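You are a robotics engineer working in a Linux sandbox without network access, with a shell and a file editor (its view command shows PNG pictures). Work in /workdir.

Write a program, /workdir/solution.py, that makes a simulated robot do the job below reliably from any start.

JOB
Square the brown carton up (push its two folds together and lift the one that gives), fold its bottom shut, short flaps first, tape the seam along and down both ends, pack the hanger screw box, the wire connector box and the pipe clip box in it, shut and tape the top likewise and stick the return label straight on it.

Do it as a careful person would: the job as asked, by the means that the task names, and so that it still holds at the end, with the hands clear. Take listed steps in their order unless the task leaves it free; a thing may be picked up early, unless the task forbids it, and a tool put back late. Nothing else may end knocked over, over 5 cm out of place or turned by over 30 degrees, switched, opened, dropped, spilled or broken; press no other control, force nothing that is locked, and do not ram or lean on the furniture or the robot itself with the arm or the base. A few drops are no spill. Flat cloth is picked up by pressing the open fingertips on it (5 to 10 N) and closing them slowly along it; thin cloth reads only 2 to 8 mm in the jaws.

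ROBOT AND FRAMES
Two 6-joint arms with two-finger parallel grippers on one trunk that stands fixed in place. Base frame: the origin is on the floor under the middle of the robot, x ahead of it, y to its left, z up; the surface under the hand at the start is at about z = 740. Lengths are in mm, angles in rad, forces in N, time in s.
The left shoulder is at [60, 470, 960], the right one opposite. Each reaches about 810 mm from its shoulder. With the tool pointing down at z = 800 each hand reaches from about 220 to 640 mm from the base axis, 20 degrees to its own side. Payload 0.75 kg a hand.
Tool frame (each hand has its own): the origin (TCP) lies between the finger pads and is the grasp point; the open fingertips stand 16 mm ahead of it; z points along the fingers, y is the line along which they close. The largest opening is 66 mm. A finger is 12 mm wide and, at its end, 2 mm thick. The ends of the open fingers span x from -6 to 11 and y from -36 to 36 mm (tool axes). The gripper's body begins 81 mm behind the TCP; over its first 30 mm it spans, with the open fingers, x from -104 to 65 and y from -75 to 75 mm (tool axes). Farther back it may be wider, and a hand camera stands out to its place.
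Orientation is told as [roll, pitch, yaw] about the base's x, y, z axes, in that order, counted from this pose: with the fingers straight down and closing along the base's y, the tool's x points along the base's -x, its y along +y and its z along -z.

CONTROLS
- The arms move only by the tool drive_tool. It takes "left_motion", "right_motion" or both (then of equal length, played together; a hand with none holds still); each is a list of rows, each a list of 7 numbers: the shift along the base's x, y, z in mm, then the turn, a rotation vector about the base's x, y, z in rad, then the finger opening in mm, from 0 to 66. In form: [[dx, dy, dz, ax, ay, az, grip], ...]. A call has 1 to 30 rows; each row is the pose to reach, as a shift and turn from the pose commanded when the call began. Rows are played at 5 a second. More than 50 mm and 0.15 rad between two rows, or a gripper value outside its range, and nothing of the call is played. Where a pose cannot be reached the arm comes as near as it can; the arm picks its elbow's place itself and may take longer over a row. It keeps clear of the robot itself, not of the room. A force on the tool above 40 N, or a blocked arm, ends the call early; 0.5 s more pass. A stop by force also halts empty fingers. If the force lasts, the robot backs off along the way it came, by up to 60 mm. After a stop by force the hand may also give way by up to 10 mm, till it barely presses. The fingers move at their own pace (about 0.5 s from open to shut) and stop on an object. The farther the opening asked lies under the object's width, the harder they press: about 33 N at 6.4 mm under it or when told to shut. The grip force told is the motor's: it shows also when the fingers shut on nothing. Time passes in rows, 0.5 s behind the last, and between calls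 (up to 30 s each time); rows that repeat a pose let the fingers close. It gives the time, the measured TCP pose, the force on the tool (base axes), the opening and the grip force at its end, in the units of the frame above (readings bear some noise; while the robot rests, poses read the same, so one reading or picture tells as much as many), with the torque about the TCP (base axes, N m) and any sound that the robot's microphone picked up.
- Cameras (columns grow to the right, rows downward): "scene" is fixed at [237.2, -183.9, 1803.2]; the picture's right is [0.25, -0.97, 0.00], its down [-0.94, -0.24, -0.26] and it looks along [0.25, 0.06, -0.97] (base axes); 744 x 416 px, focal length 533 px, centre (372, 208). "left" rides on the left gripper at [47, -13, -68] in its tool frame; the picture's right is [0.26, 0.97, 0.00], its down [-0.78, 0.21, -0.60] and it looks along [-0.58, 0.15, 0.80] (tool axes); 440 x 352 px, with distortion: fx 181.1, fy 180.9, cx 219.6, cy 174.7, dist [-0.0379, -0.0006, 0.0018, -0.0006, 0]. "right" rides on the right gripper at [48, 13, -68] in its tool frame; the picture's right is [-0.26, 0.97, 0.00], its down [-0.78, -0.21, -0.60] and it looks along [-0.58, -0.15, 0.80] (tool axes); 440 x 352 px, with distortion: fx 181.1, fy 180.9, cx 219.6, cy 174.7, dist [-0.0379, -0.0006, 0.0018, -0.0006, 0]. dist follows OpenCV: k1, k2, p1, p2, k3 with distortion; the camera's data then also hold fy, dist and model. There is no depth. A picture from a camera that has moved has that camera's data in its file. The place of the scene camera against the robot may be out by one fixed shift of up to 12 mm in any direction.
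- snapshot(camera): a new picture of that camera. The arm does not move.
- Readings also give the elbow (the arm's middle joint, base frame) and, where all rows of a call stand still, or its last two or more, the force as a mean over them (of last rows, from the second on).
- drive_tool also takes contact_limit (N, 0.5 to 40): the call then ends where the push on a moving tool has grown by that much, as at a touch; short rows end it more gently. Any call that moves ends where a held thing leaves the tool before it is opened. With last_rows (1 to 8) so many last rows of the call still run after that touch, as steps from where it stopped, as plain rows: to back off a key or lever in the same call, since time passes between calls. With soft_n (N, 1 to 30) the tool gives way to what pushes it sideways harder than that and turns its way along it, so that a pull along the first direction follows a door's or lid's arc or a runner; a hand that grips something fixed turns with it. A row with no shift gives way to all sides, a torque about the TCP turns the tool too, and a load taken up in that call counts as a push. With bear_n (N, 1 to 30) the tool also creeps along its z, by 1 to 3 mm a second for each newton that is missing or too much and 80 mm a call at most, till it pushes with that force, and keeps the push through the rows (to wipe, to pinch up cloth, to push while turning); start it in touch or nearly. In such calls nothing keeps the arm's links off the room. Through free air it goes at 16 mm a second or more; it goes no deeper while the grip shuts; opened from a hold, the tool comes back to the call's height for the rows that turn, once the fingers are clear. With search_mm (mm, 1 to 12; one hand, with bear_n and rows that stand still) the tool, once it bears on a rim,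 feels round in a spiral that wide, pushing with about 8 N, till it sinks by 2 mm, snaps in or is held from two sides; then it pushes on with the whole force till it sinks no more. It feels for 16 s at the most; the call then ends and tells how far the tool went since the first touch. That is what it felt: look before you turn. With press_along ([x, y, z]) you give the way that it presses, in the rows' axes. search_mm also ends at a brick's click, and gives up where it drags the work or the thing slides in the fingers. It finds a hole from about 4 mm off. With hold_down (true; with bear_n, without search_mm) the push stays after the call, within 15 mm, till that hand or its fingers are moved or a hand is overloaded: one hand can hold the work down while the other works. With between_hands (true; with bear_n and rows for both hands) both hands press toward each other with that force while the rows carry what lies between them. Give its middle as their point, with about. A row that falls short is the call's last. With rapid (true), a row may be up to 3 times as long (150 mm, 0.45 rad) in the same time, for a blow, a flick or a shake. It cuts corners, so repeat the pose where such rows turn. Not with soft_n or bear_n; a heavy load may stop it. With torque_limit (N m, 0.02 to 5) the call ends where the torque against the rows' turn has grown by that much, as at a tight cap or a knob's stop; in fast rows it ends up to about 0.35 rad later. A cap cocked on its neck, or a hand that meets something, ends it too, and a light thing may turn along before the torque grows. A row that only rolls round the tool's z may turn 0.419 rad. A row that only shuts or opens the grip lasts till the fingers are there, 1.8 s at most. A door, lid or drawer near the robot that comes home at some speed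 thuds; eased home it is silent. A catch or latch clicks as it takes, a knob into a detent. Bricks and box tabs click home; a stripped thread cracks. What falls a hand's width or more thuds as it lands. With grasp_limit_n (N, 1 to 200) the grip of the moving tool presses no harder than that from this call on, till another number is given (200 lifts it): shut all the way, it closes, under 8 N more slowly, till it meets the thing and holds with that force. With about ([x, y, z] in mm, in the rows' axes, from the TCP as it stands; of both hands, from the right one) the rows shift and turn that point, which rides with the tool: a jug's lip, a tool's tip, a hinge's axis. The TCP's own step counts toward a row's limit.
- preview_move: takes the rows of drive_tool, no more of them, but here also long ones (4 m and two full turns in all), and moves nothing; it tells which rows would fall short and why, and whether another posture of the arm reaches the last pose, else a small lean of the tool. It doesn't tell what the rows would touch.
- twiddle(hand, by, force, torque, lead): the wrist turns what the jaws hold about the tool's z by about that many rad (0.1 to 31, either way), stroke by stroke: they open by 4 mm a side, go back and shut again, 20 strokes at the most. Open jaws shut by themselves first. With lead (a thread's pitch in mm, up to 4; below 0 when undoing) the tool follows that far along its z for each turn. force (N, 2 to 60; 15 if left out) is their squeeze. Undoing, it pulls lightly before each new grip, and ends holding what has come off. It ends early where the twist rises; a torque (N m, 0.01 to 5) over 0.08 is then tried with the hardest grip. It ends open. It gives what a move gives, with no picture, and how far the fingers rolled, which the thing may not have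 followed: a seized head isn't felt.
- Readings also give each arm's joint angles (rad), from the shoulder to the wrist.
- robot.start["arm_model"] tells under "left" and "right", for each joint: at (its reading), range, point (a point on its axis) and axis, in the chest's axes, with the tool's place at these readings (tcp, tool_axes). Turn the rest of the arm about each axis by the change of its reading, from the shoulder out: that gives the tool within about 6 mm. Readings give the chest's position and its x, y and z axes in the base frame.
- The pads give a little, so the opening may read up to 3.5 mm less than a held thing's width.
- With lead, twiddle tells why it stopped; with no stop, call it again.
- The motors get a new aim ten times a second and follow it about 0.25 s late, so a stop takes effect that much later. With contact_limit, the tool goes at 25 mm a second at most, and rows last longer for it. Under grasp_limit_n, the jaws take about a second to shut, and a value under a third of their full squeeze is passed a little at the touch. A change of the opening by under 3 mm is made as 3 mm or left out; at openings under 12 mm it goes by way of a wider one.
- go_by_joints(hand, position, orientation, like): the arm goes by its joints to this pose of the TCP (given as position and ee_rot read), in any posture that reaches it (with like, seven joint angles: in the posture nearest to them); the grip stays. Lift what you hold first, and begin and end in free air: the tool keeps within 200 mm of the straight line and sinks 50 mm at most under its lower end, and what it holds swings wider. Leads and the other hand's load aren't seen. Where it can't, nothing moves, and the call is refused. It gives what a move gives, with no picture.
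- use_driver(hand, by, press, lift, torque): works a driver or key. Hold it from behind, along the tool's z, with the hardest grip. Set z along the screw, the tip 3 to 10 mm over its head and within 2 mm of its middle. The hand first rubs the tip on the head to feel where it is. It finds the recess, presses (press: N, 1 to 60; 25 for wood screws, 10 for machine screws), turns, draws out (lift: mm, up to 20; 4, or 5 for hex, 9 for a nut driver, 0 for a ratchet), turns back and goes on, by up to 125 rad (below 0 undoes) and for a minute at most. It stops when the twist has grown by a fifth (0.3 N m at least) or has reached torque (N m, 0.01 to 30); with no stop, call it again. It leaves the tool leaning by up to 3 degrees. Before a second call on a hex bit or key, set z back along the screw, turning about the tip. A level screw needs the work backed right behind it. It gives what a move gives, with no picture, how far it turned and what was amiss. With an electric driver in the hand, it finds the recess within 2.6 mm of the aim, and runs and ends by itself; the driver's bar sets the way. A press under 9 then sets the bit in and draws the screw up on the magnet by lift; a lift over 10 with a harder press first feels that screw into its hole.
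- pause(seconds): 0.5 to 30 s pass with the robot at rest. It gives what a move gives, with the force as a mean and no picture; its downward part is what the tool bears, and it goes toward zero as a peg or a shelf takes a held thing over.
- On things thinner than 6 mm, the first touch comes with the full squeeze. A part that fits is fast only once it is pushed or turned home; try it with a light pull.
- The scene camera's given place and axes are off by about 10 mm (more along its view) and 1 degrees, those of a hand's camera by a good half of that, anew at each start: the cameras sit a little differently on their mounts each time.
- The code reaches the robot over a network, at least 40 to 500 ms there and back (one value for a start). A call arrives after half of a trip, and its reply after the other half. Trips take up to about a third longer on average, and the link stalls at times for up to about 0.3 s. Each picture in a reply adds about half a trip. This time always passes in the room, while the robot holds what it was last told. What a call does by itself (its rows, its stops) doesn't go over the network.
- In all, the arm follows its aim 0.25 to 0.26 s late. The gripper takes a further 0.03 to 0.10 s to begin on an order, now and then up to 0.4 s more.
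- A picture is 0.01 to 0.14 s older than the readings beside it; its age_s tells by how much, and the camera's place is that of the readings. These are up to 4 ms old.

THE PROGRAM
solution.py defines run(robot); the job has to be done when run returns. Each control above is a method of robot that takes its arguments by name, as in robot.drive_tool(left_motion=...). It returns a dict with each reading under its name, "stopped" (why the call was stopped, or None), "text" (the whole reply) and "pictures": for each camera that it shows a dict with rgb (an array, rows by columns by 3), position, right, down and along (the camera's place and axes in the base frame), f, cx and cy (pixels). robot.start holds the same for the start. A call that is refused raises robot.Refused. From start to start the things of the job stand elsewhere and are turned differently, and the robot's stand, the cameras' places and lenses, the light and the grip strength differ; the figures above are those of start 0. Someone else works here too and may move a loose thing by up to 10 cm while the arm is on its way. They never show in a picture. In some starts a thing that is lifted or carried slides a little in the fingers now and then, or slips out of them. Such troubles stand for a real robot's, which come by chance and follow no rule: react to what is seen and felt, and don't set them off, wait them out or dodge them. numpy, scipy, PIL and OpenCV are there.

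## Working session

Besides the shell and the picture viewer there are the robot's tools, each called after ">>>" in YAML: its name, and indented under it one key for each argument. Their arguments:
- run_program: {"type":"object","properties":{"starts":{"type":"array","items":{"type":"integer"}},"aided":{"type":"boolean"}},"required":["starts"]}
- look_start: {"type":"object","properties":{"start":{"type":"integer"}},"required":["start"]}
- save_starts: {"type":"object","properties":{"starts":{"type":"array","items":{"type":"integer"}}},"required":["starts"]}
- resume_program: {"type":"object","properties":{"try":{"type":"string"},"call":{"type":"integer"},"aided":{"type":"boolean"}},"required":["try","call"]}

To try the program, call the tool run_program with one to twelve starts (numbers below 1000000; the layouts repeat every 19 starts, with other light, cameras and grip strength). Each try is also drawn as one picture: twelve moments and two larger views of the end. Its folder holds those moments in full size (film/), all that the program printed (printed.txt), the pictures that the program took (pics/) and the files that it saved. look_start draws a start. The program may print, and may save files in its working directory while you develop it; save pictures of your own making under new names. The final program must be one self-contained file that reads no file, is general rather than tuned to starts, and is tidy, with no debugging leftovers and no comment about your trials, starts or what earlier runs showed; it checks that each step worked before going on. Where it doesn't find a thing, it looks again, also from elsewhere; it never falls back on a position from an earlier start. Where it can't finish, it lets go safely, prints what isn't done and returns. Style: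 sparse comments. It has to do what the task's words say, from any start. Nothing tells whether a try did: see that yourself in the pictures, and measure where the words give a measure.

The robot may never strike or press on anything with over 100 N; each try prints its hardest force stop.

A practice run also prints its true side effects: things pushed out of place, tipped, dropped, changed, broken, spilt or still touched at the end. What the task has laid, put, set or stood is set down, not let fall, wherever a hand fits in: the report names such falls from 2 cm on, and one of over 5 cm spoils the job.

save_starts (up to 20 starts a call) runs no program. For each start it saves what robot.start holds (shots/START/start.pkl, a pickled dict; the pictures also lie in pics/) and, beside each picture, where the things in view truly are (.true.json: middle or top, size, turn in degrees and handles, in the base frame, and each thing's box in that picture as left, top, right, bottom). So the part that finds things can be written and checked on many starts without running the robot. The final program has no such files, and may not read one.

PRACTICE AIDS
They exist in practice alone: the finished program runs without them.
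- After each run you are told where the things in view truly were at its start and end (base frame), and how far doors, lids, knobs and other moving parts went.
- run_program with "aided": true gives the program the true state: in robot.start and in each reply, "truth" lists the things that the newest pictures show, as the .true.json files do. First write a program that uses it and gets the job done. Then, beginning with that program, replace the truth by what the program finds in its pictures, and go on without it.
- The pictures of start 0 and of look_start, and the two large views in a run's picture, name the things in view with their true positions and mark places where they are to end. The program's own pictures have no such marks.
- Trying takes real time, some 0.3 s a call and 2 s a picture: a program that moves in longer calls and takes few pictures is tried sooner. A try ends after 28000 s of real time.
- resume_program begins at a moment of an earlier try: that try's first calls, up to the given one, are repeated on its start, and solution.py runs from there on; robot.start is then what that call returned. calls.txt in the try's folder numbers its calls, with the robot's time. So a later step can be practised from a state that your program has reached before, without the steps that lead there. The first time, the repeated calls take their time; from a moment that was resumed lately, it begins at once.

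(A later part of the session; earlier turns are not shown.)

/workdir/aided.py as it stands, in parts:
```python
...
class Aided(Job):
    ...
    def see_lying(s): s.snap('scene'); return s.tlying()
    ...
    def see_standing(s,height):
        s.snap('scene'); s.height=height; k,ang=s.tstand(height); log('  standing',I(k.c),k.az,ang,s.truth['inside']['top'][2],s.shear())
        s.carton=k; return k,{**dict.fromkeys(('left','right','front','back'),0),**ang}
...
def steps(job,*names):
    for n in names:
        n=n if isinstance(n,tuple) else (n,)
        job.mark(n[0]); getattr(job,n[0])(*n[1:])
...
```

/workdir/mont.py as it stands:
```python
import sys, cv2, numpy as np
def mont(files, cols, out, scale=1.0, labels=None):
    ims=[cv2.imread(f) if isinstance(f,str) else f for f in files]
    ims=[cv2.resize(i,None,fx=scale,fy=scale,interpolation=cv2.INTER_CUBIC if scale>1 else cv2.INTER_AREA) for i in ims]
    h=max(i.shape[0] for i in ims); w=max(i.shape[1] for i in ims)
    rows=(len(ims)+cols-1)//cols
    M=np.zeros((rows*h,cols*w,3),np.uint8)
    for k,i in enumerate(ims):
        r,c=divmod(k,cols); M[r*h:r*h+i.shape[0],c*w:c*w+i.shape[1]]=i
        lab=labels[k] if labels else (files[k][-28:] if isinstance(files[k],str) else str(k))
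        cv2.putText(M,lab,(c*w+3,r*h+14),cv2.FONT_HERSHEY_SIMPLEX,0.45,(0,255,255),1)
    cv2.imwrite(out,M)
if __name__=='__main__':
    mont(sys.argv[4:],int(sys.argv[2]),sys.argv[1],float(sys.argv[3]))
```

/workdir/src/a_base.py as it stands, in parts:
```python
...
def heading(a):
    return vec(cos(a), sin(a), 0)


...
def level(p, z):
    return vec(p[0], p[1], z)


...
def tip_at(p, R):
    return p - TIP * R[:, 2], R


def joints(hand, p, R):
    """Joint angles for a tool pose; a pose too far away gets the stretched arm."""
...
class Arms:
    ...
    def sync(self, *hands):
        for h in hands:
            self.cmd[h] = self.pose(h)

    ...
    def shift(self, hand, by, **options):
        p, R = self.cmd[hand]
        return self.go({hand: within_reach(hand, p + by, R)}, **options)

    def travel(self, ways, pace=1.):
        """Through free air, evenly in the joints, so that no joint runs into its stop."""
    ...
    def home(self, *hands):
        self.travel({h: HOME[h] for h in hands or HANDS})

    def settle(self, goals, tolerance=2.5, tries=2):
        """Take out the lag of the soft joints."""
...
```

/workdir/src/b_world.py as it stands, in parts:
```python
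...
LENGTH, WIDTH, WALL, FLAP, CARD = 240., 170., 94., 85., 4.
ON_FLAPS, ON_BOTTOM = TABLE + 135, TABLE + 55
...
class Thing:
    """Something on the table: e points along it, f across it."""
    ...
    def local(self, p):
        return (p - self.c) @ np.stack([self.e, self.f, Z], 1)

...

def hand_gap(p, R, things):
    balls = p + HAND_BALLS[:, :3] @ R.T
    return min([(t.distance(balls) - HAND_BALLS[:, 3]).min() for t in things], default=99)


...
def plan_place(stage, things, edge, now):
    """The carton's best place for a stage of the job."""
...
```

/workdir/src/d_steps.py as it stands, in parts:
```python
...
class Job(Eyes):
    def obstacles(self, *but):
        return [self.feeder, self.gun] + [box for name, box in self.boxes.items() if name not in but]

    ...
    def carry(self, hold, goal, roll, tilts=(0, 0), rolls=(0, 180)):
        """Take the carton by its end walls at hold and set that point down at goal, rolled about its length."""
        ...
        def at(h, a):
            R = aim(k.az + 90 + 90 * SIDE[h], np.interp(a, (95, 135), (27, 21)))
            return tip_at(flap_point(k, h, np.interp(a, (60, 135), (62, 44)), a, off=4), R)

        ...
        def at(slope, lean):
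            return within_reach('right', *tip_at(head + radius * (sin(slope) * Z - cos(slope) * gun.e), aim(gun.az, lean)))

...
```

```bash
cd /workdir; cat src/d_steps.py
```

```text
# ---------------------------------------------------------------- the job

class Job(Eyes):
    def obstacles(self, *but):
        return [self.feeder, self.gun] + [box for name, box in self.boxes.items() if name not in but]

    # ---- boxes

    def box_grasp(self, hand, box, others, tilts=(0, 10, -10, 20, -20, 30, -30, 38, -38), leans=(0, 6, -6, 12, -12)):
        """The most upright reachable grasp across a box that keeps clear of the other things."""
        p = level(box.c, TABLE + box.size[2] - 6)
        best = None
        for half, tilt, lean in itertools.product((0, 180), tilts, leans):
            R = aim(box.az + half, tilt) @ turn(X, lean)
            if reaches(hand, p, R) and reaches(hand, p + 70 * Z, R):
                cost = abs(tilt) + 3 * abs(lean) + 4 * abs(joints(hand, p, R)[5]) + 8 * max(0, 4 - hand_gap(p, R, others))
                if best is None or cost < best[0]:
                    best = cost, (p, R)

    def pick_box(self, hand, name, **limits):
        """Lift a box; gives its pose in the tool's frame."""
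        self.jaws[hand] = 66
        for _ in range(4):
            grasp = self.box_grasp(hand, self.boxes[name], self.obstacles(name), **limits)
            if grasp is None:
                return None
            p, R = grasp
            self.travel({hand: [within_reach(hand, p + 150 * Z, R), (p + 55 * Z, R)]})
            self.settle({hand: (p + 55 * Z, R)}, tries=1)
            box = self.boxes[name] = self.see_box(hand, name)
            grasp = self.box_grasp(hand, box, self.obstacles(name), **limits)
            if grasp is None or norm(grasp[0] - p) > 25 or norm(rotvec(grasp[1] @ R.T)) > .5:
                continue
            p, R = grasp
            self.go({hand: (p + 28 * Z + self.cmd[hand][0] - self.pose(hand)[0], R)}, step=20)
            self.settle({hand: (p + 28 * Z, R)}, 1.5)
            self.shift(hand, -28 * Z, step=10)
            self.settle({hand: (p, R)}, 4, 1)
            self.grip(hand, 0, 15, 5)
            q, Q = self.pose(hand)
            self.shift(hand, 70 * Z, step=20)
            if self.opening(hand) > box.size[1] - 9:
                return Q.T @ (level(q, TABLE) - q), Q.T @ box.e
            self.grip(hand, 66)
        raise Failed(f'the {name} could not be picked up')

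    def put_box(self, hand, name, place):
        size = BOXES[name]
        R = self.cmd[hand][1]
        turns = [turn(Z, wrap(place.az - self.boxes[name].az + half)) @ R for half in (0, 180)]
        p = level(place.c, TABLE + size[2] - 6)
        R = min(turns, key=lambda R: 9 * (not reaches(hand, p + 70 * Z, R)) + abs(joints(hand, p, R)[5]))
        self.travel({hand: [within_reach(hand, level(self.cmd[hand][0], TABLE + 170), self.cmd[hand][1]), (p + 135 * Z, R)]})
        self.go({hand: (p + 20 * Z, R)}, step=25)
        self.settle({hand: (p + 14 * Z, R)}, 4, 1)
        self.shift(hand, (p[2] - 2 - self.pose(hand)[0][2]) * Z, step=7)
        self.grip(hand, 66)
        self.shift(hand, 110 * Z)
        self.boxes[name] = Thing(level(place.c, TABLE), place.az, size)

    def free_spot(self, name, cost):
        """The cheapest place for a box with room for the fingers round it."""
        best = None
        for x, y, az in itertools.product(np.arange(max(self.edge, 230) + 50, 640, 15),
                                          np.arange(-150, self.left_edge - 45, 15), (0, 90)):
            box = Thing((x, y, TABLE), az, BOXES[name])
            rim = box.outline()
            if rim[:, 0].min() < self.edge + 15 or rim[:, 1].max() > self.left_edge - 15:
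                continue
            score = cost(box)
            if best is None or score < best[0]:
                score += 4 * max(0, 38 - min(t.distance(rim).min() for t in self.obstacles(name))) ** 2
                if best is None or score < best[0]:
                    best = score, box
        return best[1]

    def work_gap(self, box):
        points = outlines([box])
        return min(zone_gaps(k.c[None], k.az, STAGES[stage]['free'], points)[0] for stage, k in self.places.items())

    def clear_table(self):
        """Stand the boxes to the left of where the carton will be worked on."""
        self.places = {stage: plan_place(stage, [self.feeder, self.gun], self.edge, self.carton) for stage in STAGES}

        def parking(box):
            return max(0, 40 - self.work_gap(box)) ** 2 + .3 * norm(box.c[:2] - (420, 330)) + .3 * box.az

        def handover(box):
            return max(norm(box.c[:2] - SHOULDER[h][:2]) for h in HANDS) + .2 * (90 - box.az)

        for name in sorted(BOXES, key=lambda name: -self.boxes[name].c[1]):
            box = self.boxes[name]
            if self.work_gap(box) > 30 and self.box_grasp('left', box, self.obstacles(name), **PACKING_GRASP):
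                continue
            if not self.pick_box('left', name):
                self.home('left')
                if not self.pick_box('right', name):
                    raise Failed(f'the {name} is out of reach')
                self.put_box('right', name, self.free_spot(name, handover))
                self.home('right')
                if not self.pick_box('left', name):
                    raise Failed(f'the {name} is out of reach')
            self.put_box('left', name, self.free_spot(name, parking))
        self.home('left')

    # ---- squaring

    def drag_flat(self):
        """Slide the flat carton to where both hands reach its folds."""
        for _ in range(4):
            k, _ = self.see_lying()
            goal = plan_place('square', self.obstacles(), self.edge, k)
            way = level(goal.c - k.c, 0)
            if norm(way) < 22:
                return
            self.jaws['right'] = 66
            spot = level(k.at(-85, -20), TABLE + 12)
            R = aim(azimuth(spot + way / 2 - SHOULDER['right']), 15)
            self.travel({'right': [tip_at(spot + 130 * Z, R), tip_at(spot + 15 * Z, R)]})
            self.press('right', 5)
            p = self.pose('right')[0]
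            bend = X * way[0] if way[0] < 0 else Y * way[1]
            self.go({'right': [(p + bend, R), (p + way, R)]}, step=20, bear_n=7, press_along=[0, 0, -1])
            self.shift('right', level(p + way - self.pose('right')[0], 0), step=15, bear_n=5, press_along=[0, 0, -1])
            self.shift('right', 120 * Z)
            self.sync('right')
            self.home('right')

    def square(self):
        """Push the folds together and lift the right one."""
        k = self.carton
        self.jaws.update(left=0, right=66)
        stop = tip_at(level(k.at(LENGTH / 2 + 22), TABLE), aim(k.az + 180, 45, -90))
        fold = tip_at(level(k.at(-LENGTH / 2 - WIDTH - 22), TABLE), aim(k.az, 42))
        goals = {'left': stop, 'right': fold}
        self.travel({h: [(p + 150 * Z, R), (p + 30 * Z, R)] for h, (p, R) in goals.items()})
        self.settle({h: (p + 15 * Z, R) for h, (p, R) in goals.items()}, 4)
        self.press('left', 6)
        self.press('right', 3)
        self.shift('right', 60 * k.e + 5 * Z, step=6, bear_n=1, press_along=[0, 0, -1])
        self.press('right', 10, k.e, tries=7)
        for _ in range(3):
            self.shift('right', 20 * Z, step=10, bear_n=10, press_along=list(k.e))
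        tip = self.tip('right')
        start = np.degrees(np.arcsin(np.clip((tip[2] - TABLE - 4) / (WIDTH + 6), 0, 1)))
        self.hinge = level(tip + (WIDTH + 6) * cos(start) * k.e, TABLE + 4)
        self.swing_wall([(a, 7) for a in np.linspace(start, 92, 6)[1:]])
        self.go({'left': (self.cmd['left'][0] + 90 * k.e + 120 * Z, self.cmd['left'][1])})
        self.sync('left')
        self.swing_wall([(93, 13), (106, 13), (117, 11), (127, 9), (134, 8)])
        self.wait(4)
        self.swing_wall([(118, 7), (102, 6), (87, 3)])
        self.shift('right', 90 * Z, step=12)
        self.sync('right')
        self.home()

    def swing_wall(self, stations):
        k = self.carton
        for a, force in stations:
            spoke = -cos(a) * k.e + sin(a) * Z
            radius = (self.tip('right') - self.hinge)
            radius = norm(vec(radius @ k.e, radius[2]))
            R = aim(k.az, np.interp(a, (20, 90), (42, 20)))
            self.go({'right': tip_at(self.hinge + np.clip(radius, 155, 180) * spoke, R)}, step=12, bear_n=force,
                    press_along=list(-spoke))

    # ---- carrying

    def carry(self, hold, goal, roll, tilts=(0, 0), rolls=(0, 180)):
        """Take the carton by its end walls at hold and set that point down at goal, rolled about its length."""
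        top = max(hold.c[2], goal.c[2]) + (15 if not roll else 110 if abs(roll) < 100 else 140)
        middle = (hold.c + goal.c) / 2 - 15 * X
        stations = [(hold.c, hold.az, 0), (level(hold.c, top), hold.az, 0)]
        stations += [(level(middle, top), (hold.az + goal.az) / 2, t) for t in np.linspace(0, 1, 2 + int(abs(roll) // 15))]
        stations += [(level(goal.c, top), goal.az, 1), (goal.c + 12 * Z, goal.az, 1)]

        def grasp(h, base, c, az, t, gap=0):
            R = turn(heading(az), roll * t) @ aim(az + 90 + 90 * SIDE[h], 90, base)
            tilt = np.interp(t, (0, .3, .7, 1), (tilts[0], 0, 0, tilts[1]))
            R = turn(R[:, 1], tilt * np.sign(-np.cross(R[:, 1], R[:, 2])[2])) @ R
            return tip_at(c + SIDE[h] * (LENGTH / 2 + CARD + gap) * heading(az), R)

        def strain(h, base):
            q = np.array([joints(h, *grasp(h, base, *s)) for s in stations])
            return abs(q[:, [3, 5]]).max() + abs(np.diff(q, axis=0)).max()

        base = {h: min(rolls, key=lambda b: strain(h, b)) for h in HANDS}
        self.jaws.update(left=66, right=66)
        first = {h: grasp(h, base[h], *stations[0], 22) for h in HANDS}
        self.travel({h: [grasp(h, base[h], hold.c + 150 * Z, hold.az, 0, 60), grasp(h, base[h], hold.c + 25 * Z, hold.az, 0, 35)]
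                     for h in HANDS})
        self.go(first, step=15)
        self.settle(first, 4)
        self.go({h: grasp(h, base[h], *stations[0], 4) for h in HANDS}, step=6)
        for _ in range(4):
            before = (self.tip('left') - self.tip('right')) @ hold.e
            self.go({h: self.cmd[h] for h in HANDS}, rest=7, bear_n=7, between_hands=True)
            if before - (self.tip('left') - self.tip('right')) @ hold.e < 2:
                break
        span = (self.tip('left') - self.tip('right')) @ hold.e
        log('span', span)
        for h in HANDS:
            self.cmd[h] = grasp(h, base[h], *stations[0])[0], self.cmd[h][1]
        self.go({h: [grasp(h, base[h], *s) for s in stations[1:]] for h in HANDS}, step=18, swing=.09, bear_n=7, between_hands=True)
        drop = np.mean([self.tip(h)[2] for h in HANDS]) - goal.c[2] + 4
        self.go({h: (self.cmd[h][0] - drop * Z, self.cmd[h][1]) for h in HANDS}, step=5, rest=2, bear_n=5, between_hands=True)
        for h in HANDS[::-1]:
            self.shift(h, SIDE[h] * 60 * goal.e, step=10)
            self.sync(h)
        self.go({h: (self.cmd[h][0] + SIDE[h] * 20 * goal.e + 160 * Z, self.cmd[h][1]) for h in HANDS})
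        self.home()

    def stand_up(self):
        k, angle = self.see_lying()
        hold = Thing(k.at(-WIDTH / 2 * cos(angle), 0, WIDTH / 2), k.az)
        goal = plan_place('bottom', self.obstacles(), self.edge, k)
        self.carry(hold, Thing(level(goal.c, ON_FLAPS), goal.az), 90, rolls=(90, -90))

    def turn_over(self):
        k, _ = self.see_standing(ON_FLAPS)
        goal = plan_place('top', self.obstacles(), self.edge, k)
        self.carry(Thing(k.at(z=-20), k.az), Thing(level(goal.c, ON_BOTTOM + 20), goal.az), -180, (15, 15))

    # ---- flaps

    def fold_short(self, height, right_end):
        """Fold both short flaps in against each other and hold them until the creases take."""
        k, angles = self.see_standing(height)
        self.jaws.update(left=66, right=66)

        def at(h, a):
            R = aim(k.az + 90 + 90 * SIDE[h], np.interp(a, (95, 135), (27, 21)))
            return tip_at(flap_point(k, h, np.interp(a, (60, 135), (62, 44)), a, off=4), R)

        first = {h: at(h, angles[h] - 25) for h in HANDS}
        self.travel({h: (p + SIDE[h] * 45 * k.e + 30 * Z, R) for h, (p, R) in first.items()})
        self.go(first)
        self.settle(first, 3)
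        arc = (-8, 0, 8, 16, 26, 38, 52, 68, 84, 102, 120, 138, 140)
        self.track({'left': [at('left', a) for a in arc], 'right': [at('right', min(a, right_end)) for a in arc]}, step=6)
        self.report('deep')
        self.wait(9)
        self.go({h: [at(h, 95), at(h, 70), (at(h, 70)[0] + 70 * Z + SIDE[h] * 50 * k.e, at(h, 70)[1])] for h in HANDS}, step=14)
        self.sync(*HANDS)
        self.home()

    def pinch_flap(self, hand, flap, angle, along, R):
        """Anchor the carton by a standing flap."""
        self.jaws[hand] = 66
        p = tip_at(flap_point(self.carton, flap, 62, angle, along, 0), R)[0]
        self.travel({hand: (p + 70 * Z, R)})
        self.land(hand, p, R)
        self.grip(hand, 0)
        self.press(hand, 8, tries=1, hold_down=True)

    def swing_flap(self, flap, start, R):
        """Push a long flap near its edge until it leans, then press it down."""
        k = self.carton
        inward = k.f if flap == 'front' else -k.f
        hinge = flap_point(k, flap, 0, 0, 68, 0)
        p = tip_at(flap_point(k, flap, 66, start - 6, 68, 22), R)[0]
        self.travel({'left': within_reach('left', p + 65 * Z, R)})
        self.land('left', p, R)
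        for _ in range(10):
            tip = self.tip('left') - hinge
            if tip @ inward > 33:
                break
            self.shift('left', np.clip(38 - tip @ inward, 8, 25) * inward + np.clip(62 - tip[2], -6, 6) * Z, step=6)
        log('  swung', tip @ inward, tip[2])
        aimed = (self.cmd['left'][0] + TIP * R[:, 2] - hinge) @ inward
        self.shift('left', (np.clip(aimed, 70, 82) - aimed) * inward - tip[2] * Z, step=6)
        self.press('left', 13, hold_down=True)

    def fold_long(self, height):
        """The stiffer right arm holds the carton, the left one folds and then stays across the seam."""
        k, angles = self.see_standing(height)
        self.jaws['left'] = 0
        self.pinch_flap('right', 'front', angles['front'], 10, aim(k.az, 28))
        self.swing_flap('back', angles['back'], aim(k.az + 192, 45))
        self.report('back')
        self.sync('right')
        self.grip('right', 66)
        self.shift('right', 60 * Z, step=20)
        self.jaws['right'] = 36
        p, R = tip_at(k.at(8, 46, 56), aim(k.az, 26))
        self.go({'right': within_reach('right', p + 115 * Z, R)}, step=25)
        self.land('right', p + 12 * Z, R)
        self.press('right', 14, hold_down=True)
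        self.sync('left')
        self.shift('left', 130 * Z + 20 * k.e)
        self.swing_flap('front', angles['front'], aim(k.az + 180, 45))
        self.report('front')
        k, _ = self.see_standing(height)
        self.sync('left')
        self.jaws['left'] = 66
        self.shift('left', (8 - k.local(self.tip('left'))[1]) * k.f + 14 * Z, step=15, rest=3)
        for _ in range(3):
            across = k.local(self.tip('left'))[1]
            if abs(across) > 5:
                self.shift('left', -across * k.f, step=10)
        self.press('left', 10, hold_down=True)
        self.sync('right')
        self.shift('right', 100 * Z - 60 * k.e, step=15)
        self.home('right')
        self.report('straddled')
        log(k.local(self.tip('left')))

    # ---- taping

    def take_gun(self):
        """Lift the gun by its handle and let it swing down under the fingertips."""
        self.jaws['right'] = 56
        gun = self.see_gun()
        p, R = gun.at(-100, 17, 42), aim(gun.az, 0)
        self.travel({'right': (p + 110 * Z, R)})
        self.land('right', p, R)
        self.grip('right', 0)
        self.go({'right': [(p + a * gun.e + b * Z, R) for a, b in ((20, 100), (70, 200), (50, 320))]}, step=20)
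        self.go({'right': (level(p + 30 * gun.e, TABLE + 360), aim(gun.az, LEAN['right'] + 3))})
        self.let_hang('right')

    def let_hang(self, hand):
        """Ease the grip so that the gun hangs plumb, which tells where its roller is."""
        self.grip(hand, 0, 10, 8)
        self.grip(hand, 0, 200, 5)
        down = unit(self.pose(hand)[1].T @ -Z * (1, 0, 1))
        self.nose = TIP * Z + LEVER[hand] * down + 31 * SIDE[hand] * Y

    def gun_pose(self, hand, place, slope):
        """Tool pose for a place (along, across, up) of the roller; along and the handle point to the hand's side."""
        k = self.carton
        R = turn(k.f, SIDE[hand] * (slope - 90)) @ aim(k.az - 90, np.degrees(np.arctan2(self.nose[0], self.nose[2] - TIP)))
        return within_reach(hand, k.at(SIDE[hand] * place[0], *place[1:]) - R @ self.nose, R)

    def roller(self, hand):
        p, R = self.pose(hand)
        return self.carton.local(p + R @ self.nose) * (SIDE[hand], 1, 1)

    def lay_strip(self, hand):
        """From the middle of the seam to the hand's own end and down that wall."""
        off = np.zeros(3)

        def roll(*stations, step=8):
            self.sounds.clear()
            self.go({hand: [self.gun_pose(hand, off + (along, 0, up), slope) for along, up, slope in stations]}, step=step)
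            self.gst((stations[-1], self.sounds), hand)
            return 'rip' in ' '.join(self.sounds)

        def hover(along, up, slope):
            for _ in range(3):
                p, R = self.pose(hand)
                self.nose += R.T @ level(self.see_roller(p + R @ self.nose) - p - R @ self.nose, 0) * (1, 0, 1)
                miss = (along, 0, up) - self.roller(hand)
                if abs(miss[1]) < 5 and norm(miss) < 10:
                    break
                off[:] = (self.carton.local(self.cmd[hand][0] + self.cmd[hand][1] @ self.nose) * (SIDE[hand], 1, 1)
                          - self.roller(hand))
                roll((along, up, slope), step=14)
            log('off', off, self.nose)

        roll((120, 160, 45), (-12, 150, 18), step=28)
        hover(-12, 100, 18)
        for up in range(60, 15, -10):
            if roll((-12, up, 18)):
                break
        up -= 12
        for along, slope in (-12, 18), (50, 18), (112, 14):
            roll((along, up, slope), step=10)
            off[1] -= .5 * self.roller(hand)[1]
        roll((152, up, 9), step=5)
        for along in 135, 126, 117:
            roll((along, up, 8))
            off[1] -= .7 * self.roller(hand)[1]
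        roll((114, up - 30, 8), step=5)
        roll((108, up - 20, 30), (96, up, 60), step=14)
        roll((190, 70, 65), (245, 140, 70), step=20)

    def pass_gun(self, giver, taker):
        """Hand the hanging gun over above the carton."""
        tips = {h: vec(270, -110, self.carton.c[2] + 105 + LEVER[h]) for h in HANDS}
        R = {'left': aim(-90, 80), 'right': aim(90, LEAN['right'] + 3)}
        back = R[taker][:, 2] * -1
        self.jaws[taker] = 66
        self.travel({giver: tip_at(tips[giver] + 30 * Z, R[giver]),
                     taker: tip_at(tips[taker] + 60 * back + SIDE[taker] * 130 * Y, R[taker])})
        self.settle({giver: tip_at(tips[giver], R[giver])}, 5)
        self.let_hang(giver)
        goal = self.tip(giver) + tips[taker] - tips[giver] - SIDE[taker] * (12 if taker == 'left' else 6) * Y
        self.shift(taker, goal + 50 * back - self.tip(taker), step=20)
        self.settle({taker: tip_at(goal + 45 * back, R[taker])}, 2.5)
        self.snap(taker)
        self.shift(taker, goal - self.tip(taker), step=10)
        self.settle({taker: tip_at(goal, R[taker])}, 3)
        self.grip(taker, 0)
        self.gpose(taker)
        self.grip(giver, 66)
        self.shift(giver, -50 * R[giver][:, 2] + SIDE[giver] * 90 * Y, step=20)
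        self.gpose(taker)

    def hold_carton(self, hand):
        k = self.carton
        self.jaws[hand] = 66
        p, R = tip_at(k.at(SIDE[hand] * 85, 0, 56), aim(k.az + 90 + 90 * SIDE[hand], 45))
        self.travel({hand: (p + 80 * Z + SIDE[hand] * 30 * k.e, R)})
        self.land(hand, p + 14 * Z, R)
        self.press(hand, 12, hold_down=True)

    def let_go(self, hand):
        self.sync(hand)
        self.shift(hand, 90 * Z + SIDE[hand] * 90 * self.carton.e)

    def put_gun_back(self):
        """Set the gun's head down and lower its handle toward the robot."""
        gun = self.gun
        head, radius = gun.at(-100, 17, 29) + 245 * gun.e, 245
        self.let_hang('right')

        def at(slope, lean):
            return within_reach('right', *tip_at(head + radius * (sin(slope) * Z - cos(slope) * gun.e), aim(gun.az, lean)))

        p, R = at(66, 55)
        self.travel({'right': [(level(p, self.cmd['right'][0][2]), aim(gun.az, 28)), (p + 90 * Z, R)]})
        self.gpose('right')
        self.go({'right': (p + 15 * Z, R)}, step=10)
        self.gpose('right')
        self.grip('right', 0, 15, 4)
        self.go({'right': [at(52, 35), at(38, 15), at(24, 0), at(10, 0)]}, step=14)
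        self.gpose('right')
        self.shift('right', at(0, 0)[0] - 3 * Z - self.pose('right')[0], step=6)
        self.gpose('right')
        self.grip('right', 56)
        self.shift('right', 120 * Z)
        self.gpose('right')

    def tape(self):
        self.take_gun()
        self.gpose('right')
        self.report('held')
        self.see_standing(self.carton.c[2])
        self.go({'right': self.gun_pose('right', (330, 0, 60), 75)})
        self.mark('strip1')
        self.lay_strip('right')
        self.mark('pass1')
        self.tape2()

    def tape2(self):
        self.let_go('left')
        self.pass_gun('right', 'left')
        self.travel({'left': tip_at(vec(320, 220, self.carton.c[2] + 105 + LEVER['left']), aim(0, LEAN['left']))})
        self.let_hang('left')
        self.gpose('left')
        self.mark('strip2')
        self.tape3()

    def tape3(self):
        self.see_standing(self.carton.c[2])
        self.hold_carton('right')
        self.lay_strip('left')
        self.mark('pass2')
        self.tape4()

    def tape4(self):
        self.let_go('right')
        self.pass_gun('left', 'right')
        self.home('left')
        self.mark('back')
        self.put_gun_back()
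        self.home('right')

    def shut(self, height):
        self.fold_short(height, 140 if height == ON_FLAPS else 98)
        self.mark('long')
        self.fold_long(height)


LEAN, LEVER = {'left': 20, 'right': 25}, {'left': 199, 'right': 241}
PACKING_GRASP = dict(tilts=(12,), leans=(0,))
```

```bash
cd /workdir; cat dev.py aided.py cfg.py lg.sh lk.py last.sh
```

```text
"""Harness: logging, truth, saving and resuming. Not part of the final program."""
import sys, os, glob, pickle, json, time, traceback, types
import numpy as np
np.set_printoptions(precision=1, suppress=True, linewidth=220)
def source(): return '\n\n'.join(open(f).read() for f in sorted(glob.glob('/workdir/src/[a-z]_*.py')))
def load():
    m=types.ModuleType('sol'); sys.modules['sol']=m
    for f in sorted(glob.glob('/workdir/src/[a-z]_*.py')): exec(compile(open(f).read(),f,'exec'),m.__dict__)
    return m
def key(r): return '%.1f_%.0f_%.0f'%(r['clock'],r['left_position'][0],r['right_position'][0])
def run(robot):
    S=load(); cfg={}
    exec(compile(open('/workdir/cfg.py').read(),'cfg','exec'),S.__dict__)
    logf=open('log.txt','a'); t0=time.time()
    def log(*a): print(*[np.round(x,1) if isinstance(x,(float,np.ndarray)) else x for x in a],file=logf,flush=True)
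    S.log=log; S.print=log
    I=lambda v:'('+','.join('%.0f'%x for x in v)+')'
    S.I=I
    class Dev(S.Aided if hasattr(S,'Aided') else S.Job):
        n=0; npic=0; verbose=True
        def call(s,control,**a):
            before={h:s.pose(h) for h in S.HANDS}
            t1=time.time(); c1=s.read['clock']; r=super().call(control,**a); s.n+=1; print(control,len(a.get('left_motion',a.get('right_motion',[]))),'bear_n' in a,round(s.read['clock']-c1,2),round(time.time()-t1,2),file=open('times.txt','a'))
            if 'truth' in r and control=='snapshot':
                s.seen=[t['name'].replace('brown carton ','') for t in r['truth']]
                s.truth={**s.truth,**dict(zip(s.seen,r['truth']))}
            if control=='snapshot':
                s.npic+=1; c=a['camera']; who=[f.name for f in traceback.extract_stack() if f.filename.startswith('/workdir/src') or f.filename=='cfg']
                pic={k:v for k,v in r['pictures'][c].items() if k!='rgb'}
                import cv2; os.makedirs('p',exist_ok=True); cv2.imwrite(f'p/{s.n:04d}_{c}.png',r['pictures'][c]['rgb'][...,::-1])
                pickle.dump(dict(pic=pic,truth=r.get('truth'),who=who,pose={h:s.pose(h) for h in S.HANDS},jaws=dict(s.jaws),step=s.stepname),open(f'p/{s.n:04d}_{c}.pkl','wb'))
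            if control=='drive_tool':
                ex={k:v for k,v in r.items() if k not in ('clock','stopped','text','pictures','truth','chest position','chest axes') and not k.startswith(('left_','right_')) and 'joints allow' not in k and 'stop' not in k}
                txt=''
                for h in S.HANDS:
                    if h+'_motion' in a:
                        want=s.cmd[h][0]+np.array(a[h+'_motion'][-1][:3])
                        txt+=f" {h[0].upper()}{I(s.pose(h)[0])} lag{I(want-s.pose(h)[0])} F{I(s.force(h))} g{s.opening(h):.0f}"
                opt=''.join(f' {k[:4]}{v}' for k,v in a.items() if k in('bear_n','contact_limit'))
                bad=(' !!'+r['stopped'][:70] if r['stopped'] else '')+(' '+str(ex)[:150] if ex else '')
                print(f'#{s.n}{txt}{opt}{bad}',file=logf,flush=True)
            return r
    if robot.start['clock']>0:
        want=[float(x) for x in key(robot.start).split('_')]
        fs=sorted([f for f in glob.glob('/workdir/runs/*/st_*.pkl') if np.allclose([float(x) for x in f[:-4].split('_')[-3:]],want,atol=np.array([1.5,12,12]))],key=os.path.getmtime)
        if not fs: raise SystemExit('no state '+key(robot.start))
        job=Dev.__new__(Dev); job.__dict__.update(pickle.load(open(fs[-1],'rb'))); job.robot=robot; job.read=robot.start
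    else:
        job=Dev(robot); job.truth={t['name'].replace('brown carton ',''):t for t in robot.start.get('truth',[])}; job.seen=list(job.truth); job.stepname=''
    def mark(name):
        job.stepname=name
        pickle.dump({k:v for k,v in job.__dict__.items() if k not in('robot','mark')},open(f'st_{job.n}_{key(job.read)}.pkl','wb'))
        log(f'== {name} @call {job.n} pics {job.npic} clock {job.read["clock"]:.0f} real {time.time()-t0:.0f}')
    job.mark=mark
    try: S.main(job)
    except Exception: log(traceback.format_exc()[-900:])
    mark('end')
EDGES={(630,-71):(298,336),(615,89):(280,438),(582,50):(234,452),(615,-61):(282,328),(587,-34):(270,242),(620,80):(300,464),(526,-130):(188,302),(558,-148):(220,248),(531,-9):(330,370),(559,75):(290,404),(576,27):(280,330),(652,81):(342,428),(570,-20):(294,340),(605,19):(302,388),(509,-2):(276,388),(641,-62):(274,338),(520,-20):(214,326)}
class Aided(Job):
    def tbox(s,n): t=s.truth[n]; return Thing(level(t['centre'],TABLE),t['yaw'],BOXES[n])
    def survey(s):
        s.home(); s.snap('scene'); s.snap('right'); T=s.truth
        l=T['return label']; a=l['yaw']+90
        s.label=Thing(l['centre'],a); s.feeder=Thing(level(l['centre'],TABLE)+14*heading(a),a,(145,118,75))
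        g=T['red tape gun']; s.gun=Thing(level(g['centre'],TABLE),g['yaw'],GUN)
        s.edge,s.left_edge=EDGES[min(EDGES,key=lambda k:norm(vec(*k)-l['centre'][:2]))]
        s.boxes={n:s.tbox(n) for n in BOXES}; s.tlying()
    def see_gun(s): return s.gun
    def gst(s,tag,hand):
        if not getattr(s,'watch',1): return
        s.snap('scene'); k=s.carton; t=s.truth['red tape gun']; txt=''
        if 'red tape gun' in s.seen:
            c=vec(*t['centre']); h=vec(*t['handles'][0]); a=unit(c-h); p,R=s.pose(hand); w=unit(np.cross(a,-SIDE[hand]*R[:,1])); u=turn(w,-10.3)@a; v=np.cross(w,u)
            txt=f"true {I(k.local(h+230*u-31*v)*(SIDE[hand],1,1))} slope {np.degrees(np.arctan2(-u[2],-SIDE[hand]*u@k.e)):.0f} grasp {I(np.stack([u,v,w])@(p-h))}"
        kk=s.tstand(s.height)[0]
        log('  ',str(tag).replace('np.float64',''),'est',I(s.roller(hand)),txt,'g',s.opening(hand),'carton',I(k.local(kk.c)) if 'inside' in s.seen else '?',round(kk.az-k.az))
    def gpose(s,hand):
        if not getattr(s,'watch',1): return
        s.snap(hand); t=s.truth['red tape gun']; p,R=s.pose(hand); c=vec(*t['centre']); h=vec(*t['handles'][0])
        a=unit(c-h); w=unit(np.cross(a,-SIDE[hand]*R[:,1])); u=turn(w,-10.3)@a; v=np.cross(w,u)
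        log('   gun',hand,'red tape gun' in s.seen,'lean %.0f'%np.degrees(np.arctan2(u@R[:,0],u@R[:,2])),'tips in gun',I(np.stack([u,v,w])@(s.tip(hand)-h)),'u',np.round(u,2).tolist(),'g',s.opening(hand),'c',I(c),t['yaw'])
    def see_roller(s,guess):
        s.snap('scene'); t=s.truth['red tape gun']; hand=min(HANDS,key=lambda h:abs(s.opening(h)-22))
        c=vec(*t['centre']); h=vec(*t['handles'][0]); a=unit(c-h); p,R=s.pose(hand); w=unit(np.cross(a,-SIDE[hand]*R[:,1])); u=turn(w,-10.3)@a; v=np.cross(w,u)
        return h+230*u-31*v
    def see_box(s,h,n): s.snap(h); return s.tbox(n)
    def tlying(s):
        T=s.truth; t=T['inside']; s.carton=Thing(level(t['top'],TABLE+4)+45*heading(t['yaw']+90),t['yaw']+180)
        w=[T[k]['now'] if k!='back wall' else 180-T[k]['now'] for k in ('left wall','right wall','back wall') if k in s.seen]
        log('  lying',I(s.carton.c),s.carton.az,w); return s.carton,(w or [0])[0]
    def see_lying(s): s.snap('scene'); return s.tlying()
    def tstand(s,height):
        T=s.truth; t=T['inside']; k=Thing(level(t['top'],height),wrap(t['yaw']-90,180)+90)
        up='bottom' if height>850 else 'top'; ang={}
        for n in ('left','right','front','back'):
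            m=f'{n} {up} flap'
            if m in s.seen:
                d=k.local(vec(*T[m]['pivot'])); ang[('left' if d[0]>0 else 'right') if n in('left','right') else ('back' if d[1]>0 else 'front')]=T[m]['now']
        return k,ang
    def see_standing(s,height):
        s.snap('scene'); s.height=height; k,ang=s.tstand(height); log('  standing',I(k.c),k.az,ang,s.truth['inside']['top'][2],s.shear())
        s.carton=k; return k,{**dict.fromkeys(('left','right','front','back'),0),**ang}
    def report(s,tag,cam='scene'):
        s.snap(cam); k,ang=s.tstand(s.height); log('  ',tag,I(k.c) if 'inside' in s.seen else '?',k.az,ang,s.truth['inside']['top'][2],s.shear()); return k
    def shear(s): T=s.truth; return [T[k]['now'] if k!='back wall' else 180-T[k]['now'] for k in ('left wall','right wall','back wall') if k in s.seen][:1]
def steps(job,*names):
    for n in names:
        n=n if isinstance(n,tuple) else (n,)
        job.mark(n[0]); getattr(job,n[0])(*n[1:])
CAMT={'left':(vec(47,-13,-68),np.array([[.26,.97,0],[-.78,.21,-.6],[-.58,.15,.8]]).T),'right':(vec(48,13,-68),np.array([[-.26,.97,0],[-.78,-.21,-.6],[-.58,-.15,.8]]).T)}
def campose(h,eye,at,up=Z):
    o,C=CAMT[h]; u,_,vt=np.linalg.svd(C); C=u@vt
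    z=unit(at-eye); y=unit(up-z*(up@z)); R=np.stack([np.cross(y,z),y,z],1)@C.T
    return eye-R@o,R
exec(open('/workdir/aided.py').read())
def main(job):
    go=job.go
    def go2(ways,**o):
        if o.get('between_hands') and isinstance(ways['left'],list):
            for i in range(0,len(ways['left']),3):
                go({h:w[i:i+3] for h,w in ways.items()},**o); job.snap('scene'); log({h:np.round(job.read[h+'_joint angles'],1)[4:] for h in HANDS})
        else: return go(ways,**o)
    job.go=go2
    try: job.turn_over()
    finally: del job.go
#!/bin/bash
# lg.sh [from-pattern] [q]: compact log of the last run; q hides plain moves
f=$(./last.sh)/log.txt
if [ -n "$2" ]; then sed -n "/${1:-.}/,\$p" $f | grep -v '^#' --line-buffered | cut -c1-220; sed -n "/${1:-.}/,\$p" $f | grep '^#.*\(!!\|{\)' | cut -c1-200 | head -20; else sed -n "/${1:-.}/,\$p" $f | cut -c1-220; fi
import sys,glob,cv2,os
from mont import mont
# lk.py cols scale filter [run] [crop x0,y0,x1,y1]; hand pictures are turned upright
runs=sorted(glob.glob('/workdir/runs/*'),key=lambda s:int(os.path.basename(s).split('_')[0]))
run=runs[-1] if len(sys.argv)<5 or sys.argv[4]=='-' else glob.glob(f'/workdir/runs/{sys.argv[4]}*')[0]
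fs=sorted(glob.glob(run+'/p/*.png')); flt=sys.argv[3] if len(sys.argv)>3 else ''
if flt.startswith('film'): fs=sorted(glob.glob(run+'/film/*.png')); flt=flt[4:]
if ':' in flt:
    c,sl=flt.split('/') if '/' in flt else ('',flt)
    fs=[f for f in fs if c in os.path.basename(f)][slice(*[int(x) if x else None for x in sl.split(':')])]
else: fs=[f for f in fs if any(k in os.path.basename(f) for k in flt.split(','))]
ims=[cv2.imread(f) for f in fs]
ims=[i[::-1,::-1].copy() if 'left' in f or 'right' in f else i for i,f in zip(ims,fs)]
if len(sys.argv)>5: a,b,c,d=map(int,sys.argv[5].split(',')); ims=[i[b:d,a:c] if i.shape[1]>500 else i for i in ims]
mont(ims,int(sys.argv[1]),'/workdir/v/a.png',float(sys.argv[2]),[os.path.basename(f) for f in fs]); print(run,len(fs))
#!/bin/bash
ls -d /workdir/runs/* | sort -V | tail -1
```

```bash
cd /workdir; ./lg.sh | tail -42; python3 lk.py 4 0.55 scene/-8: 076
```

```text
  standing (406,-75,875) 93.0 {'right': 90.0, 'front': 90.0} 919.0 [92.1]
#300 L(409,116,868) lag(-12,-17,17) F(-7,2,4) g66 R(411,-251,874) lag(4,2,10) F(0,-0,4) g66
#301 L(408,102,844) lag(-11,-15,15) F(-7,4,6) g66 R(405,-237,847) lag(10,1,12) F(-7,-2,5) g66
#302 L(398,85,849) lag(-11,-14,25) F(7,-4,-9) g66 R(413,-235,850) lag(11,-0,21) F(-2,-1,-5) g66
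#303 L(398,86,858) lag(-12,-13,26) F(7,-4,-8) g66 R(415,-235,858) lag(10,-1,22) F(2,-0,-6) g66
#304 L(409,83,843) lag(-10,-15,16) F(-8,3,6) g66 R(409,-218,850) lag(4,-1,10) F(3,-0,4) g66
#305 L(419,76,843) lag(-20,-8,16) F(-7,10,7) g66 R(410,-210,847) lag(3,-8,12) F(-8,-9,7) g66 bear7
#306 L(420,76,843) lag(-22,-8,16) F(-8,10,6) g66 R(410,-210,847) lag(3,-9,12) F(-6,-10,8) g66 bear7
span 254.0
#307 L(409,86,970) lag(-40,-14,28) F(8,12,-4) g66 R(389,-202,983) lag(-13,-5,15) F(4,-14,2) g66 bear7
{'left': array([1.9, 1. , 0.6]), 'right': array([1.7, 1.2, 0.5])}
#309 L(404,87,980) lag(-35,-15,15) F(-5,13,5) g66 R(374,-198,977) lag(2,-10,18) F(-10,-10,0) g66 bear7
{'left': array([ 2. ,  1.2, -0.3]), 'right': array([ 1.8,  1.5, -0.3])}
#311 L(405,88,976) lag(-35,-15,19) F(5,9,-2) g66 R(380,-204,977) lag(-3,-4,18) F(-8,-10,0) g66 bear7
{'left': array([ 2. ,  1.2, -1. ]), 'right': array([ 1.7,  1.5, -1. ])}
#313 L(395,83,968) lag(-25,-10,28) F(-0,11,-6) g66 R(385,-206,975) lag(-8,-1,21) F(-2,-10,-6) g66 bear7
{'left': array([ 1.9,  1.1, -1.7]), 'right': array([ 1.7,  1.4, -1.7])}
#315 L(402,81,967) lag(-33,-9,32) F(8,7,-8) g66 R(388,-201,980) lag(-12,-6,19) F(11,-11,-4) g66 bear7
{'left': array([ 1.7,  0.9, -2.2]), 'right': array([ 1.5,  1.2, -2.2])}
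#317 L(392,89,811) lag(-22,-10,20) F(-6,16,5) g66 R(375,-193,824) lag(-5,-7,7) F(-6,-16,12) g66 bear7
{'left': array([ 2. ,  1. , -2.7]), 'right': array([ 1.8,  1.2, -2.8])}
#319 L(391,89,810) lag(-21,-9,19) F(-2,8,3) g66 R(374,-193,819) lag(-4,-7,10) F(-3,-9,8) g66 bear5
#320 R(365,-240,814) lag(5,-19,15) F(4,2,-4) g66
#321 L(381,137,807) lag(-11,2,22) F(5,-4,-8) g66
#322 L(381,158,964) lag(-0,-1,3) F(-1,-1,-6) g66 R(361,-261,970) lag(4,0,4) F(-1,0,-6) g66
#323 L(292,467,1095) lag(-2,3,-5) F(0,-0,-5) g66 R(291,-470,1087) lag(-1,0,3) F(2,1,-4) g66
== end @call 323 pics 75 clock 520 real 43
/workdir/runs/076_start5 7
```

View /workdir/v/a.png

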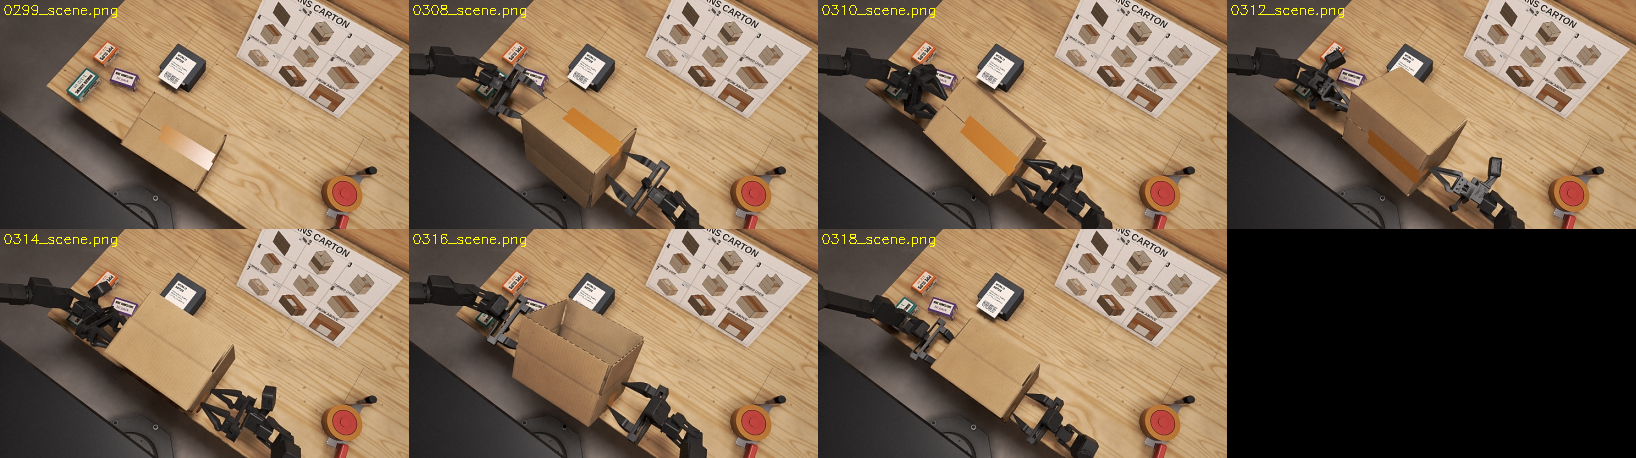

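```bash
cd /workdir; python3 - <<'E'
import re
s=open('src/d_steps.py').read()
a=s.index("    def carry(self"); b=s.index("    # ---- flaps")
s=s[:a]+'''    def carry(self, hold, goal, roll):
        """Take the carton between the shut fingertips at hold and set that point down at goal, rolled about its length."""
        top = max(hold.c[2], goal.c[2]) + (15 if not roll else 95)
        middle = (hold.c + goal.c) / 2 - 15 * X
        stations = [(hold.c, hold.az, 0), (level(hold.c, top), hold.az, 0)]
        stations += [(level(middle, top), (hold.az + goal.az) / 2, t) for t in np.linspace(0, 1, 2 + int(abs(roll) // 45))]
        stations += [(level(goal.c, top), goal.az, 1), (goal.c + 15 * Z, goal.az, 1)]

        def grasp(h, base, c, az, t, gap=0):
            R = aim(az + 90 + 90 * SIDE[h], 75, base - SIDE[h] * 1.04 * roll * t)
            return tip_at(c + SIDE[h] * (LENGTH / 2 + CARD + gap) * heading(az), R)

        def strain(h, base):
            poses = [grasp(h, base, *s) for s in stations]
            q = np.array([joints(h, *pose)[5] for pose in poses])
            gap = min(hand_gap(*pose, self.obstacles() + [TOP]) for pose in poses)
            return abs(q).max() + abs(np.diff(q)).max() + .1 * max(0, 35 - gap)

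        base = {h: min(range(0, 360, 15), key=lambda b: strain(h, b)) for h in HANDS}
        log('base', base)
        self.jaws.update(left=0, right=0)
        first = {h: grasp(h, base[h], *stations[0], 24) for h in HANDS}
        self.travel({h: [grasp(h, base[h], hold.c + 150 * Z, hold.az, 0, 60), grasp(h, base[h], hold.c + 30 * Z, hold.az, 0, 35)]
                     for h in HANDS})
        self.go(first, step=15)
        self.settle(first, 4, 3)
        self.go({h: (self.cmd[h][0] - SIDE[h] * 20 * hold.e, self.cmd[h][1]) for h in HANDS}, step=6)
        for _ in range(4):
            before = (self.tip('left') - self.tip('right')) @ hold.e
            self.go({h: self.cmd[h] for h in HANDS}, rest=7, bear_n=8, between_hands=True)
            if before - (self.tip('left') - self.tip('right')) @ hold.e < 2:
                break
        span = (self.tip('left') - self.tip('right')) @ hold.e
        log('span', span, [hold.local(self.tip(h)) for h in HANDS])
        for h in HANDS:
            self.cmd[h] = grasp(h, base[h], *stations[0])[0], self.cmd[h][1]
        self.go({h: [grasp(h, base[h], *s) for s in stations[1:]] for h in HANDS}, step=20, swing=.12, bear_n=8, between_hands=True)
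        drop = np.mean([self.tip(h)[2] for h in HANDS]) - goal.c[2] + 6
        self.go({h: (self.cmd[h][0] - drop * Z, self.cmd[h][1]) for h in HANDS}, step=5, rest=2, bear_n=5, between_hands=True)
        for h in HANDS[::-1]:
            self.shift(h, SIDE[h] * 60 * goal.e, step=10)
            self.sync(h)
        self.go({h: (self.cmd[h][0] + SIDE[h] * 20 * goal.e + 160 * Z, self.cmd[h][1]) for h in HANDS})
        self.home()

    def stand_up(self):
        k, angle = self.see_lying()
        hold = Thing(k.at(-WIDTH / 2 * cos(angle), 0, WIDTH / 2), k.az)
        goal = plan_place('bottom', self.obstacles(), self.edge, k)
        self.carry(hold, Thing(level(goal.c, ON_FLAPS), goal.az), 90)

    def turn_over(self):
        k, _ = self.see_standing(ON_FLAPS)
        goal = plan_place('top', self.obstacles(), self.edge, k)
        self.carry(Thing(k.at(z=-18), k.az), Thing(level(goal.c, ON_BOTTOM + 18), goal.az), 180)

'''+s[b:]
open('src/d_steps.py','w').write(s)
s=open('src/b_world.py').read()
s=s.replace("def hand_gap(","TOP = Thing((0, 0, TABLE), 0, (4000, 4000, 0))\n\n\ndef hand_gap(")
open('src/b_world.py','w').write(s)
E
cat > cfg.py <<'E'
exec(open('/workdir/aided.py').read())
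def main(job):
    steps(job,'turn_over'); job.see_standing(ON_BOTTOM)
E
```

```text
(no output)
```

>>> resume_program:
  try: "074_start5"
  call: 298
  aided: true

```text
start 5: the program ran to its end; ended at 514 s after 16 calls; force stops 0; side effects: none; picture: runs/077_start5/film.png
truly, at the start (base frame, mm): hanger screw box middle [398.0, 162.0, 760.0], turned 84.0 degrees; brown carton inside top [475.0, -165.0, 828.0], turned -90.0 degrees; wire connector box middle [503.0, 227.0, 760.0], turned -74.0 degrees; pipe clip box middle [512.0, 92.0, 758.0], turned 139.0 degrees; return label middle [620.0, 80.0, 815.0], turned -90.0 degrees; brown carton left bottom flap middle [430.0, -130.0, 749.0], turned to 0.0 degrees (shut 90.0, open 0.0); brown carton front bottom flap middle [426.0, -165.0, 742.0], turned to 0.0 degrees (shut 90.0, open 0.0); brown carton left wall middle [520.0, -130.0, 749.0], turned to 2.0 degrees (shut 90.0, open 0.0); brown carton back bottom flap middle [426.0, -335.0, 752.0], turned to 0.0 degrees (shut 90.0, open 0.0); brown carton back wall middle [520.0, -335.0, 752.0], turned to 178.0 degrees (shut 90.0, open 0.0); brown carton left top flap middle [610.0, -130.0, 749.0], turned to 0.0 degrees (shut 90.0, open 0.0); brown carton front top flap middle [614.0, -165.0, 742.0], turned to 0.0 degrees (shut 90.0, open 0.0); label feeder middle [646.0, 80.0, 777.0], turned -90.0 degrees; brown carton back top flap middle [614.0, -335.0, 752.0], turned to 0.0 degrees (shut 90.0, open 0.0)
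truly, at the end (base frame, mm): brown carton middle [458.0, -65.0, 793.0], turned -83.0 degrees; hanger screw box middle [407.0, 331.0, 760.0], turned 180.0 degrees; brown carton inside top [372.0, -75.0, 748.0], turned -83.0 degrees; wire connector box middle [503.0, 227.0, 760.0], turned -74.0 degrees; pipe clip box middle [543.0, 345.0, 758.0], turned 179.0 degrees; return label middle [620.0, 80.0, 815.0], turned -90.0 degrees; brown carton right top flap middle [386.0, -192.0, 882.0], turned to 0.9 degrees (shut 90.0, open 0.0); brown carton right wall middle [386.0, -193.0, 792.0], turned to 92.1 degrees (shut 90.0, open 0.0); brown carton back top flap middle [286.0, -79.0, 886.0], turned to 1.1 degrees (shut 90.0, open 0.0); red tape gun middle [549.0, -590.0, 769.0], turned 10.0 degrees
truly, parts that move: brown carton left bottom flap turns from 90 (shut) to 0 (open) degrees: 0 at the start, 0 to 90 on the way, 90 at the end; brown carton front bottom flap turns from 90 (shut) to 0 (open) degrees: 0 at the start, 0 to 90 on the way, 90 at the end; brown carton left wall turns from 90 (shut) to 0 (open) degrees: 2 at the start, 2 to 92.1 on the way, 92.1 at the end; brown carton back bottom flap turns from 90 (shut) to 0 (open) degrees: 0 at the start, 0 to 90.3 on the way, 90.2 at the end; brown carton back wall turns from 90 (shut) to 0 (open) degrees: 178 at the start, 87.9 to 178 on the way, 87.9 at the end; brown carton left top flap turns from 90 (shut) to 0 (open) degrees: 0 at the start, 0 to 1.3 on the way, 0.6 at the end; brown carton front top flap turns from 90 (shut) to 0 (open) degrees: 0 at the start, -5.9 to 0 on the way, -1.2 at the end; brown carton back top flap turns from 90 (shut) to 0 (open) degrees: 0 at the start, 0 to 1.1 on the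 way, 1.1 at the end
```

```bash
cd /workdir; ./lg.sh | tail -42; python3 lk.py 4 0.55 film
```

```text
== turn_over @call 298 pics 68 clock 476 real 0
  standing (406,-75,875) 93.0 {'right': 90.0, 'front': 90.0} 919.0 [92.1]
base {'left': 315, 'right': 45}
#300 L(411,114,877) lag(-14,-15,14) F(-1,-0,3) g0 R(411,-249,879) lag(4,-0,12) F(1,-0,3) g0
#301 L(409,104,845) lag(-11,-15,16) F(-7,4,5) g0 R(406,-238,849) lag(9,-1,12) F(-8,-2,5) g0
#302 L(397,86,850) lag(-11,-14,27) F(7,-4,-8) g0 R(412,-237,850) lag(12,-1,23) F(-0,-1,-8) g0
#303 L(398,88,863) lag(-12,-13,25) F(7,-4,-7) g0 R(416,-237,860) lag(11,-3,24) F(-2,0,-8) g0
#304 L(397,70,869) lag(-10,-16,19) F(-5,4,1) g0 R(415,-220,862) lag(10,1,22) F(-2,-2,-6) g0
#305 L(408,65,871) lag(-20,-10,17) F(-9,14,6) g0 R(420,-216,863) lag(5,-4,22) F(-5,-9,-3) g0 bear8
#306 L(409,65,871) lag(-21,-10,17) F(-8,13,6) g0 R(422,-216,863) lag(4,-4,22) F(-4,-10,-2) g0 bear8
span 250.1 [array([124.3,  10.7,  10.1]), array([-125.8,    8.6,    1.6])]
#307 L(395,73,958) lag(-26,-1,-1) F(5,9,-2) g0 R(402,-212,960) lag(-26,5,-4) F(4,-12,-3) g0 bear8
#308 L(389,80,837) lag(-19,-1,-5) F(-7,16,4) g0 R(388,-201,840) lag(-18,2,-8) F(-6,-14,6) g0 bear8
#309 L(382,80,817) lag(-12,-1,-12) F(-4,8,6) g0 R(383,-202,815) lag(-13,2,-10) F(-5,-8,6) g0 bear5
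#310 R(376,-248,813) lag(-6,-11,-9) F(5,1,-4) g0
#311 L(372,129,810) lag(-2,10,-5) F(6,-3,-9) g0
#312 L(372,150,967) lag(-0,-1,3) F(0,-0,-6) g0 R(372,-267,968) lag(3,-1,5) F(-2,0,-7) g0
#313 L(292,467,1095) lag(-2,3,-5) F(1,0,-5) g0 R(292,-470,1088) lag(-2,0,2) F(1,-0,-7) g0
  standing (372,-75,795) 97.0 {'right': 0.9, 'front': 1.1} 748.0 [92.1]
== end @call 314 pics 70 clock 514 real 40
/workdir/runs/077_start5 12
```

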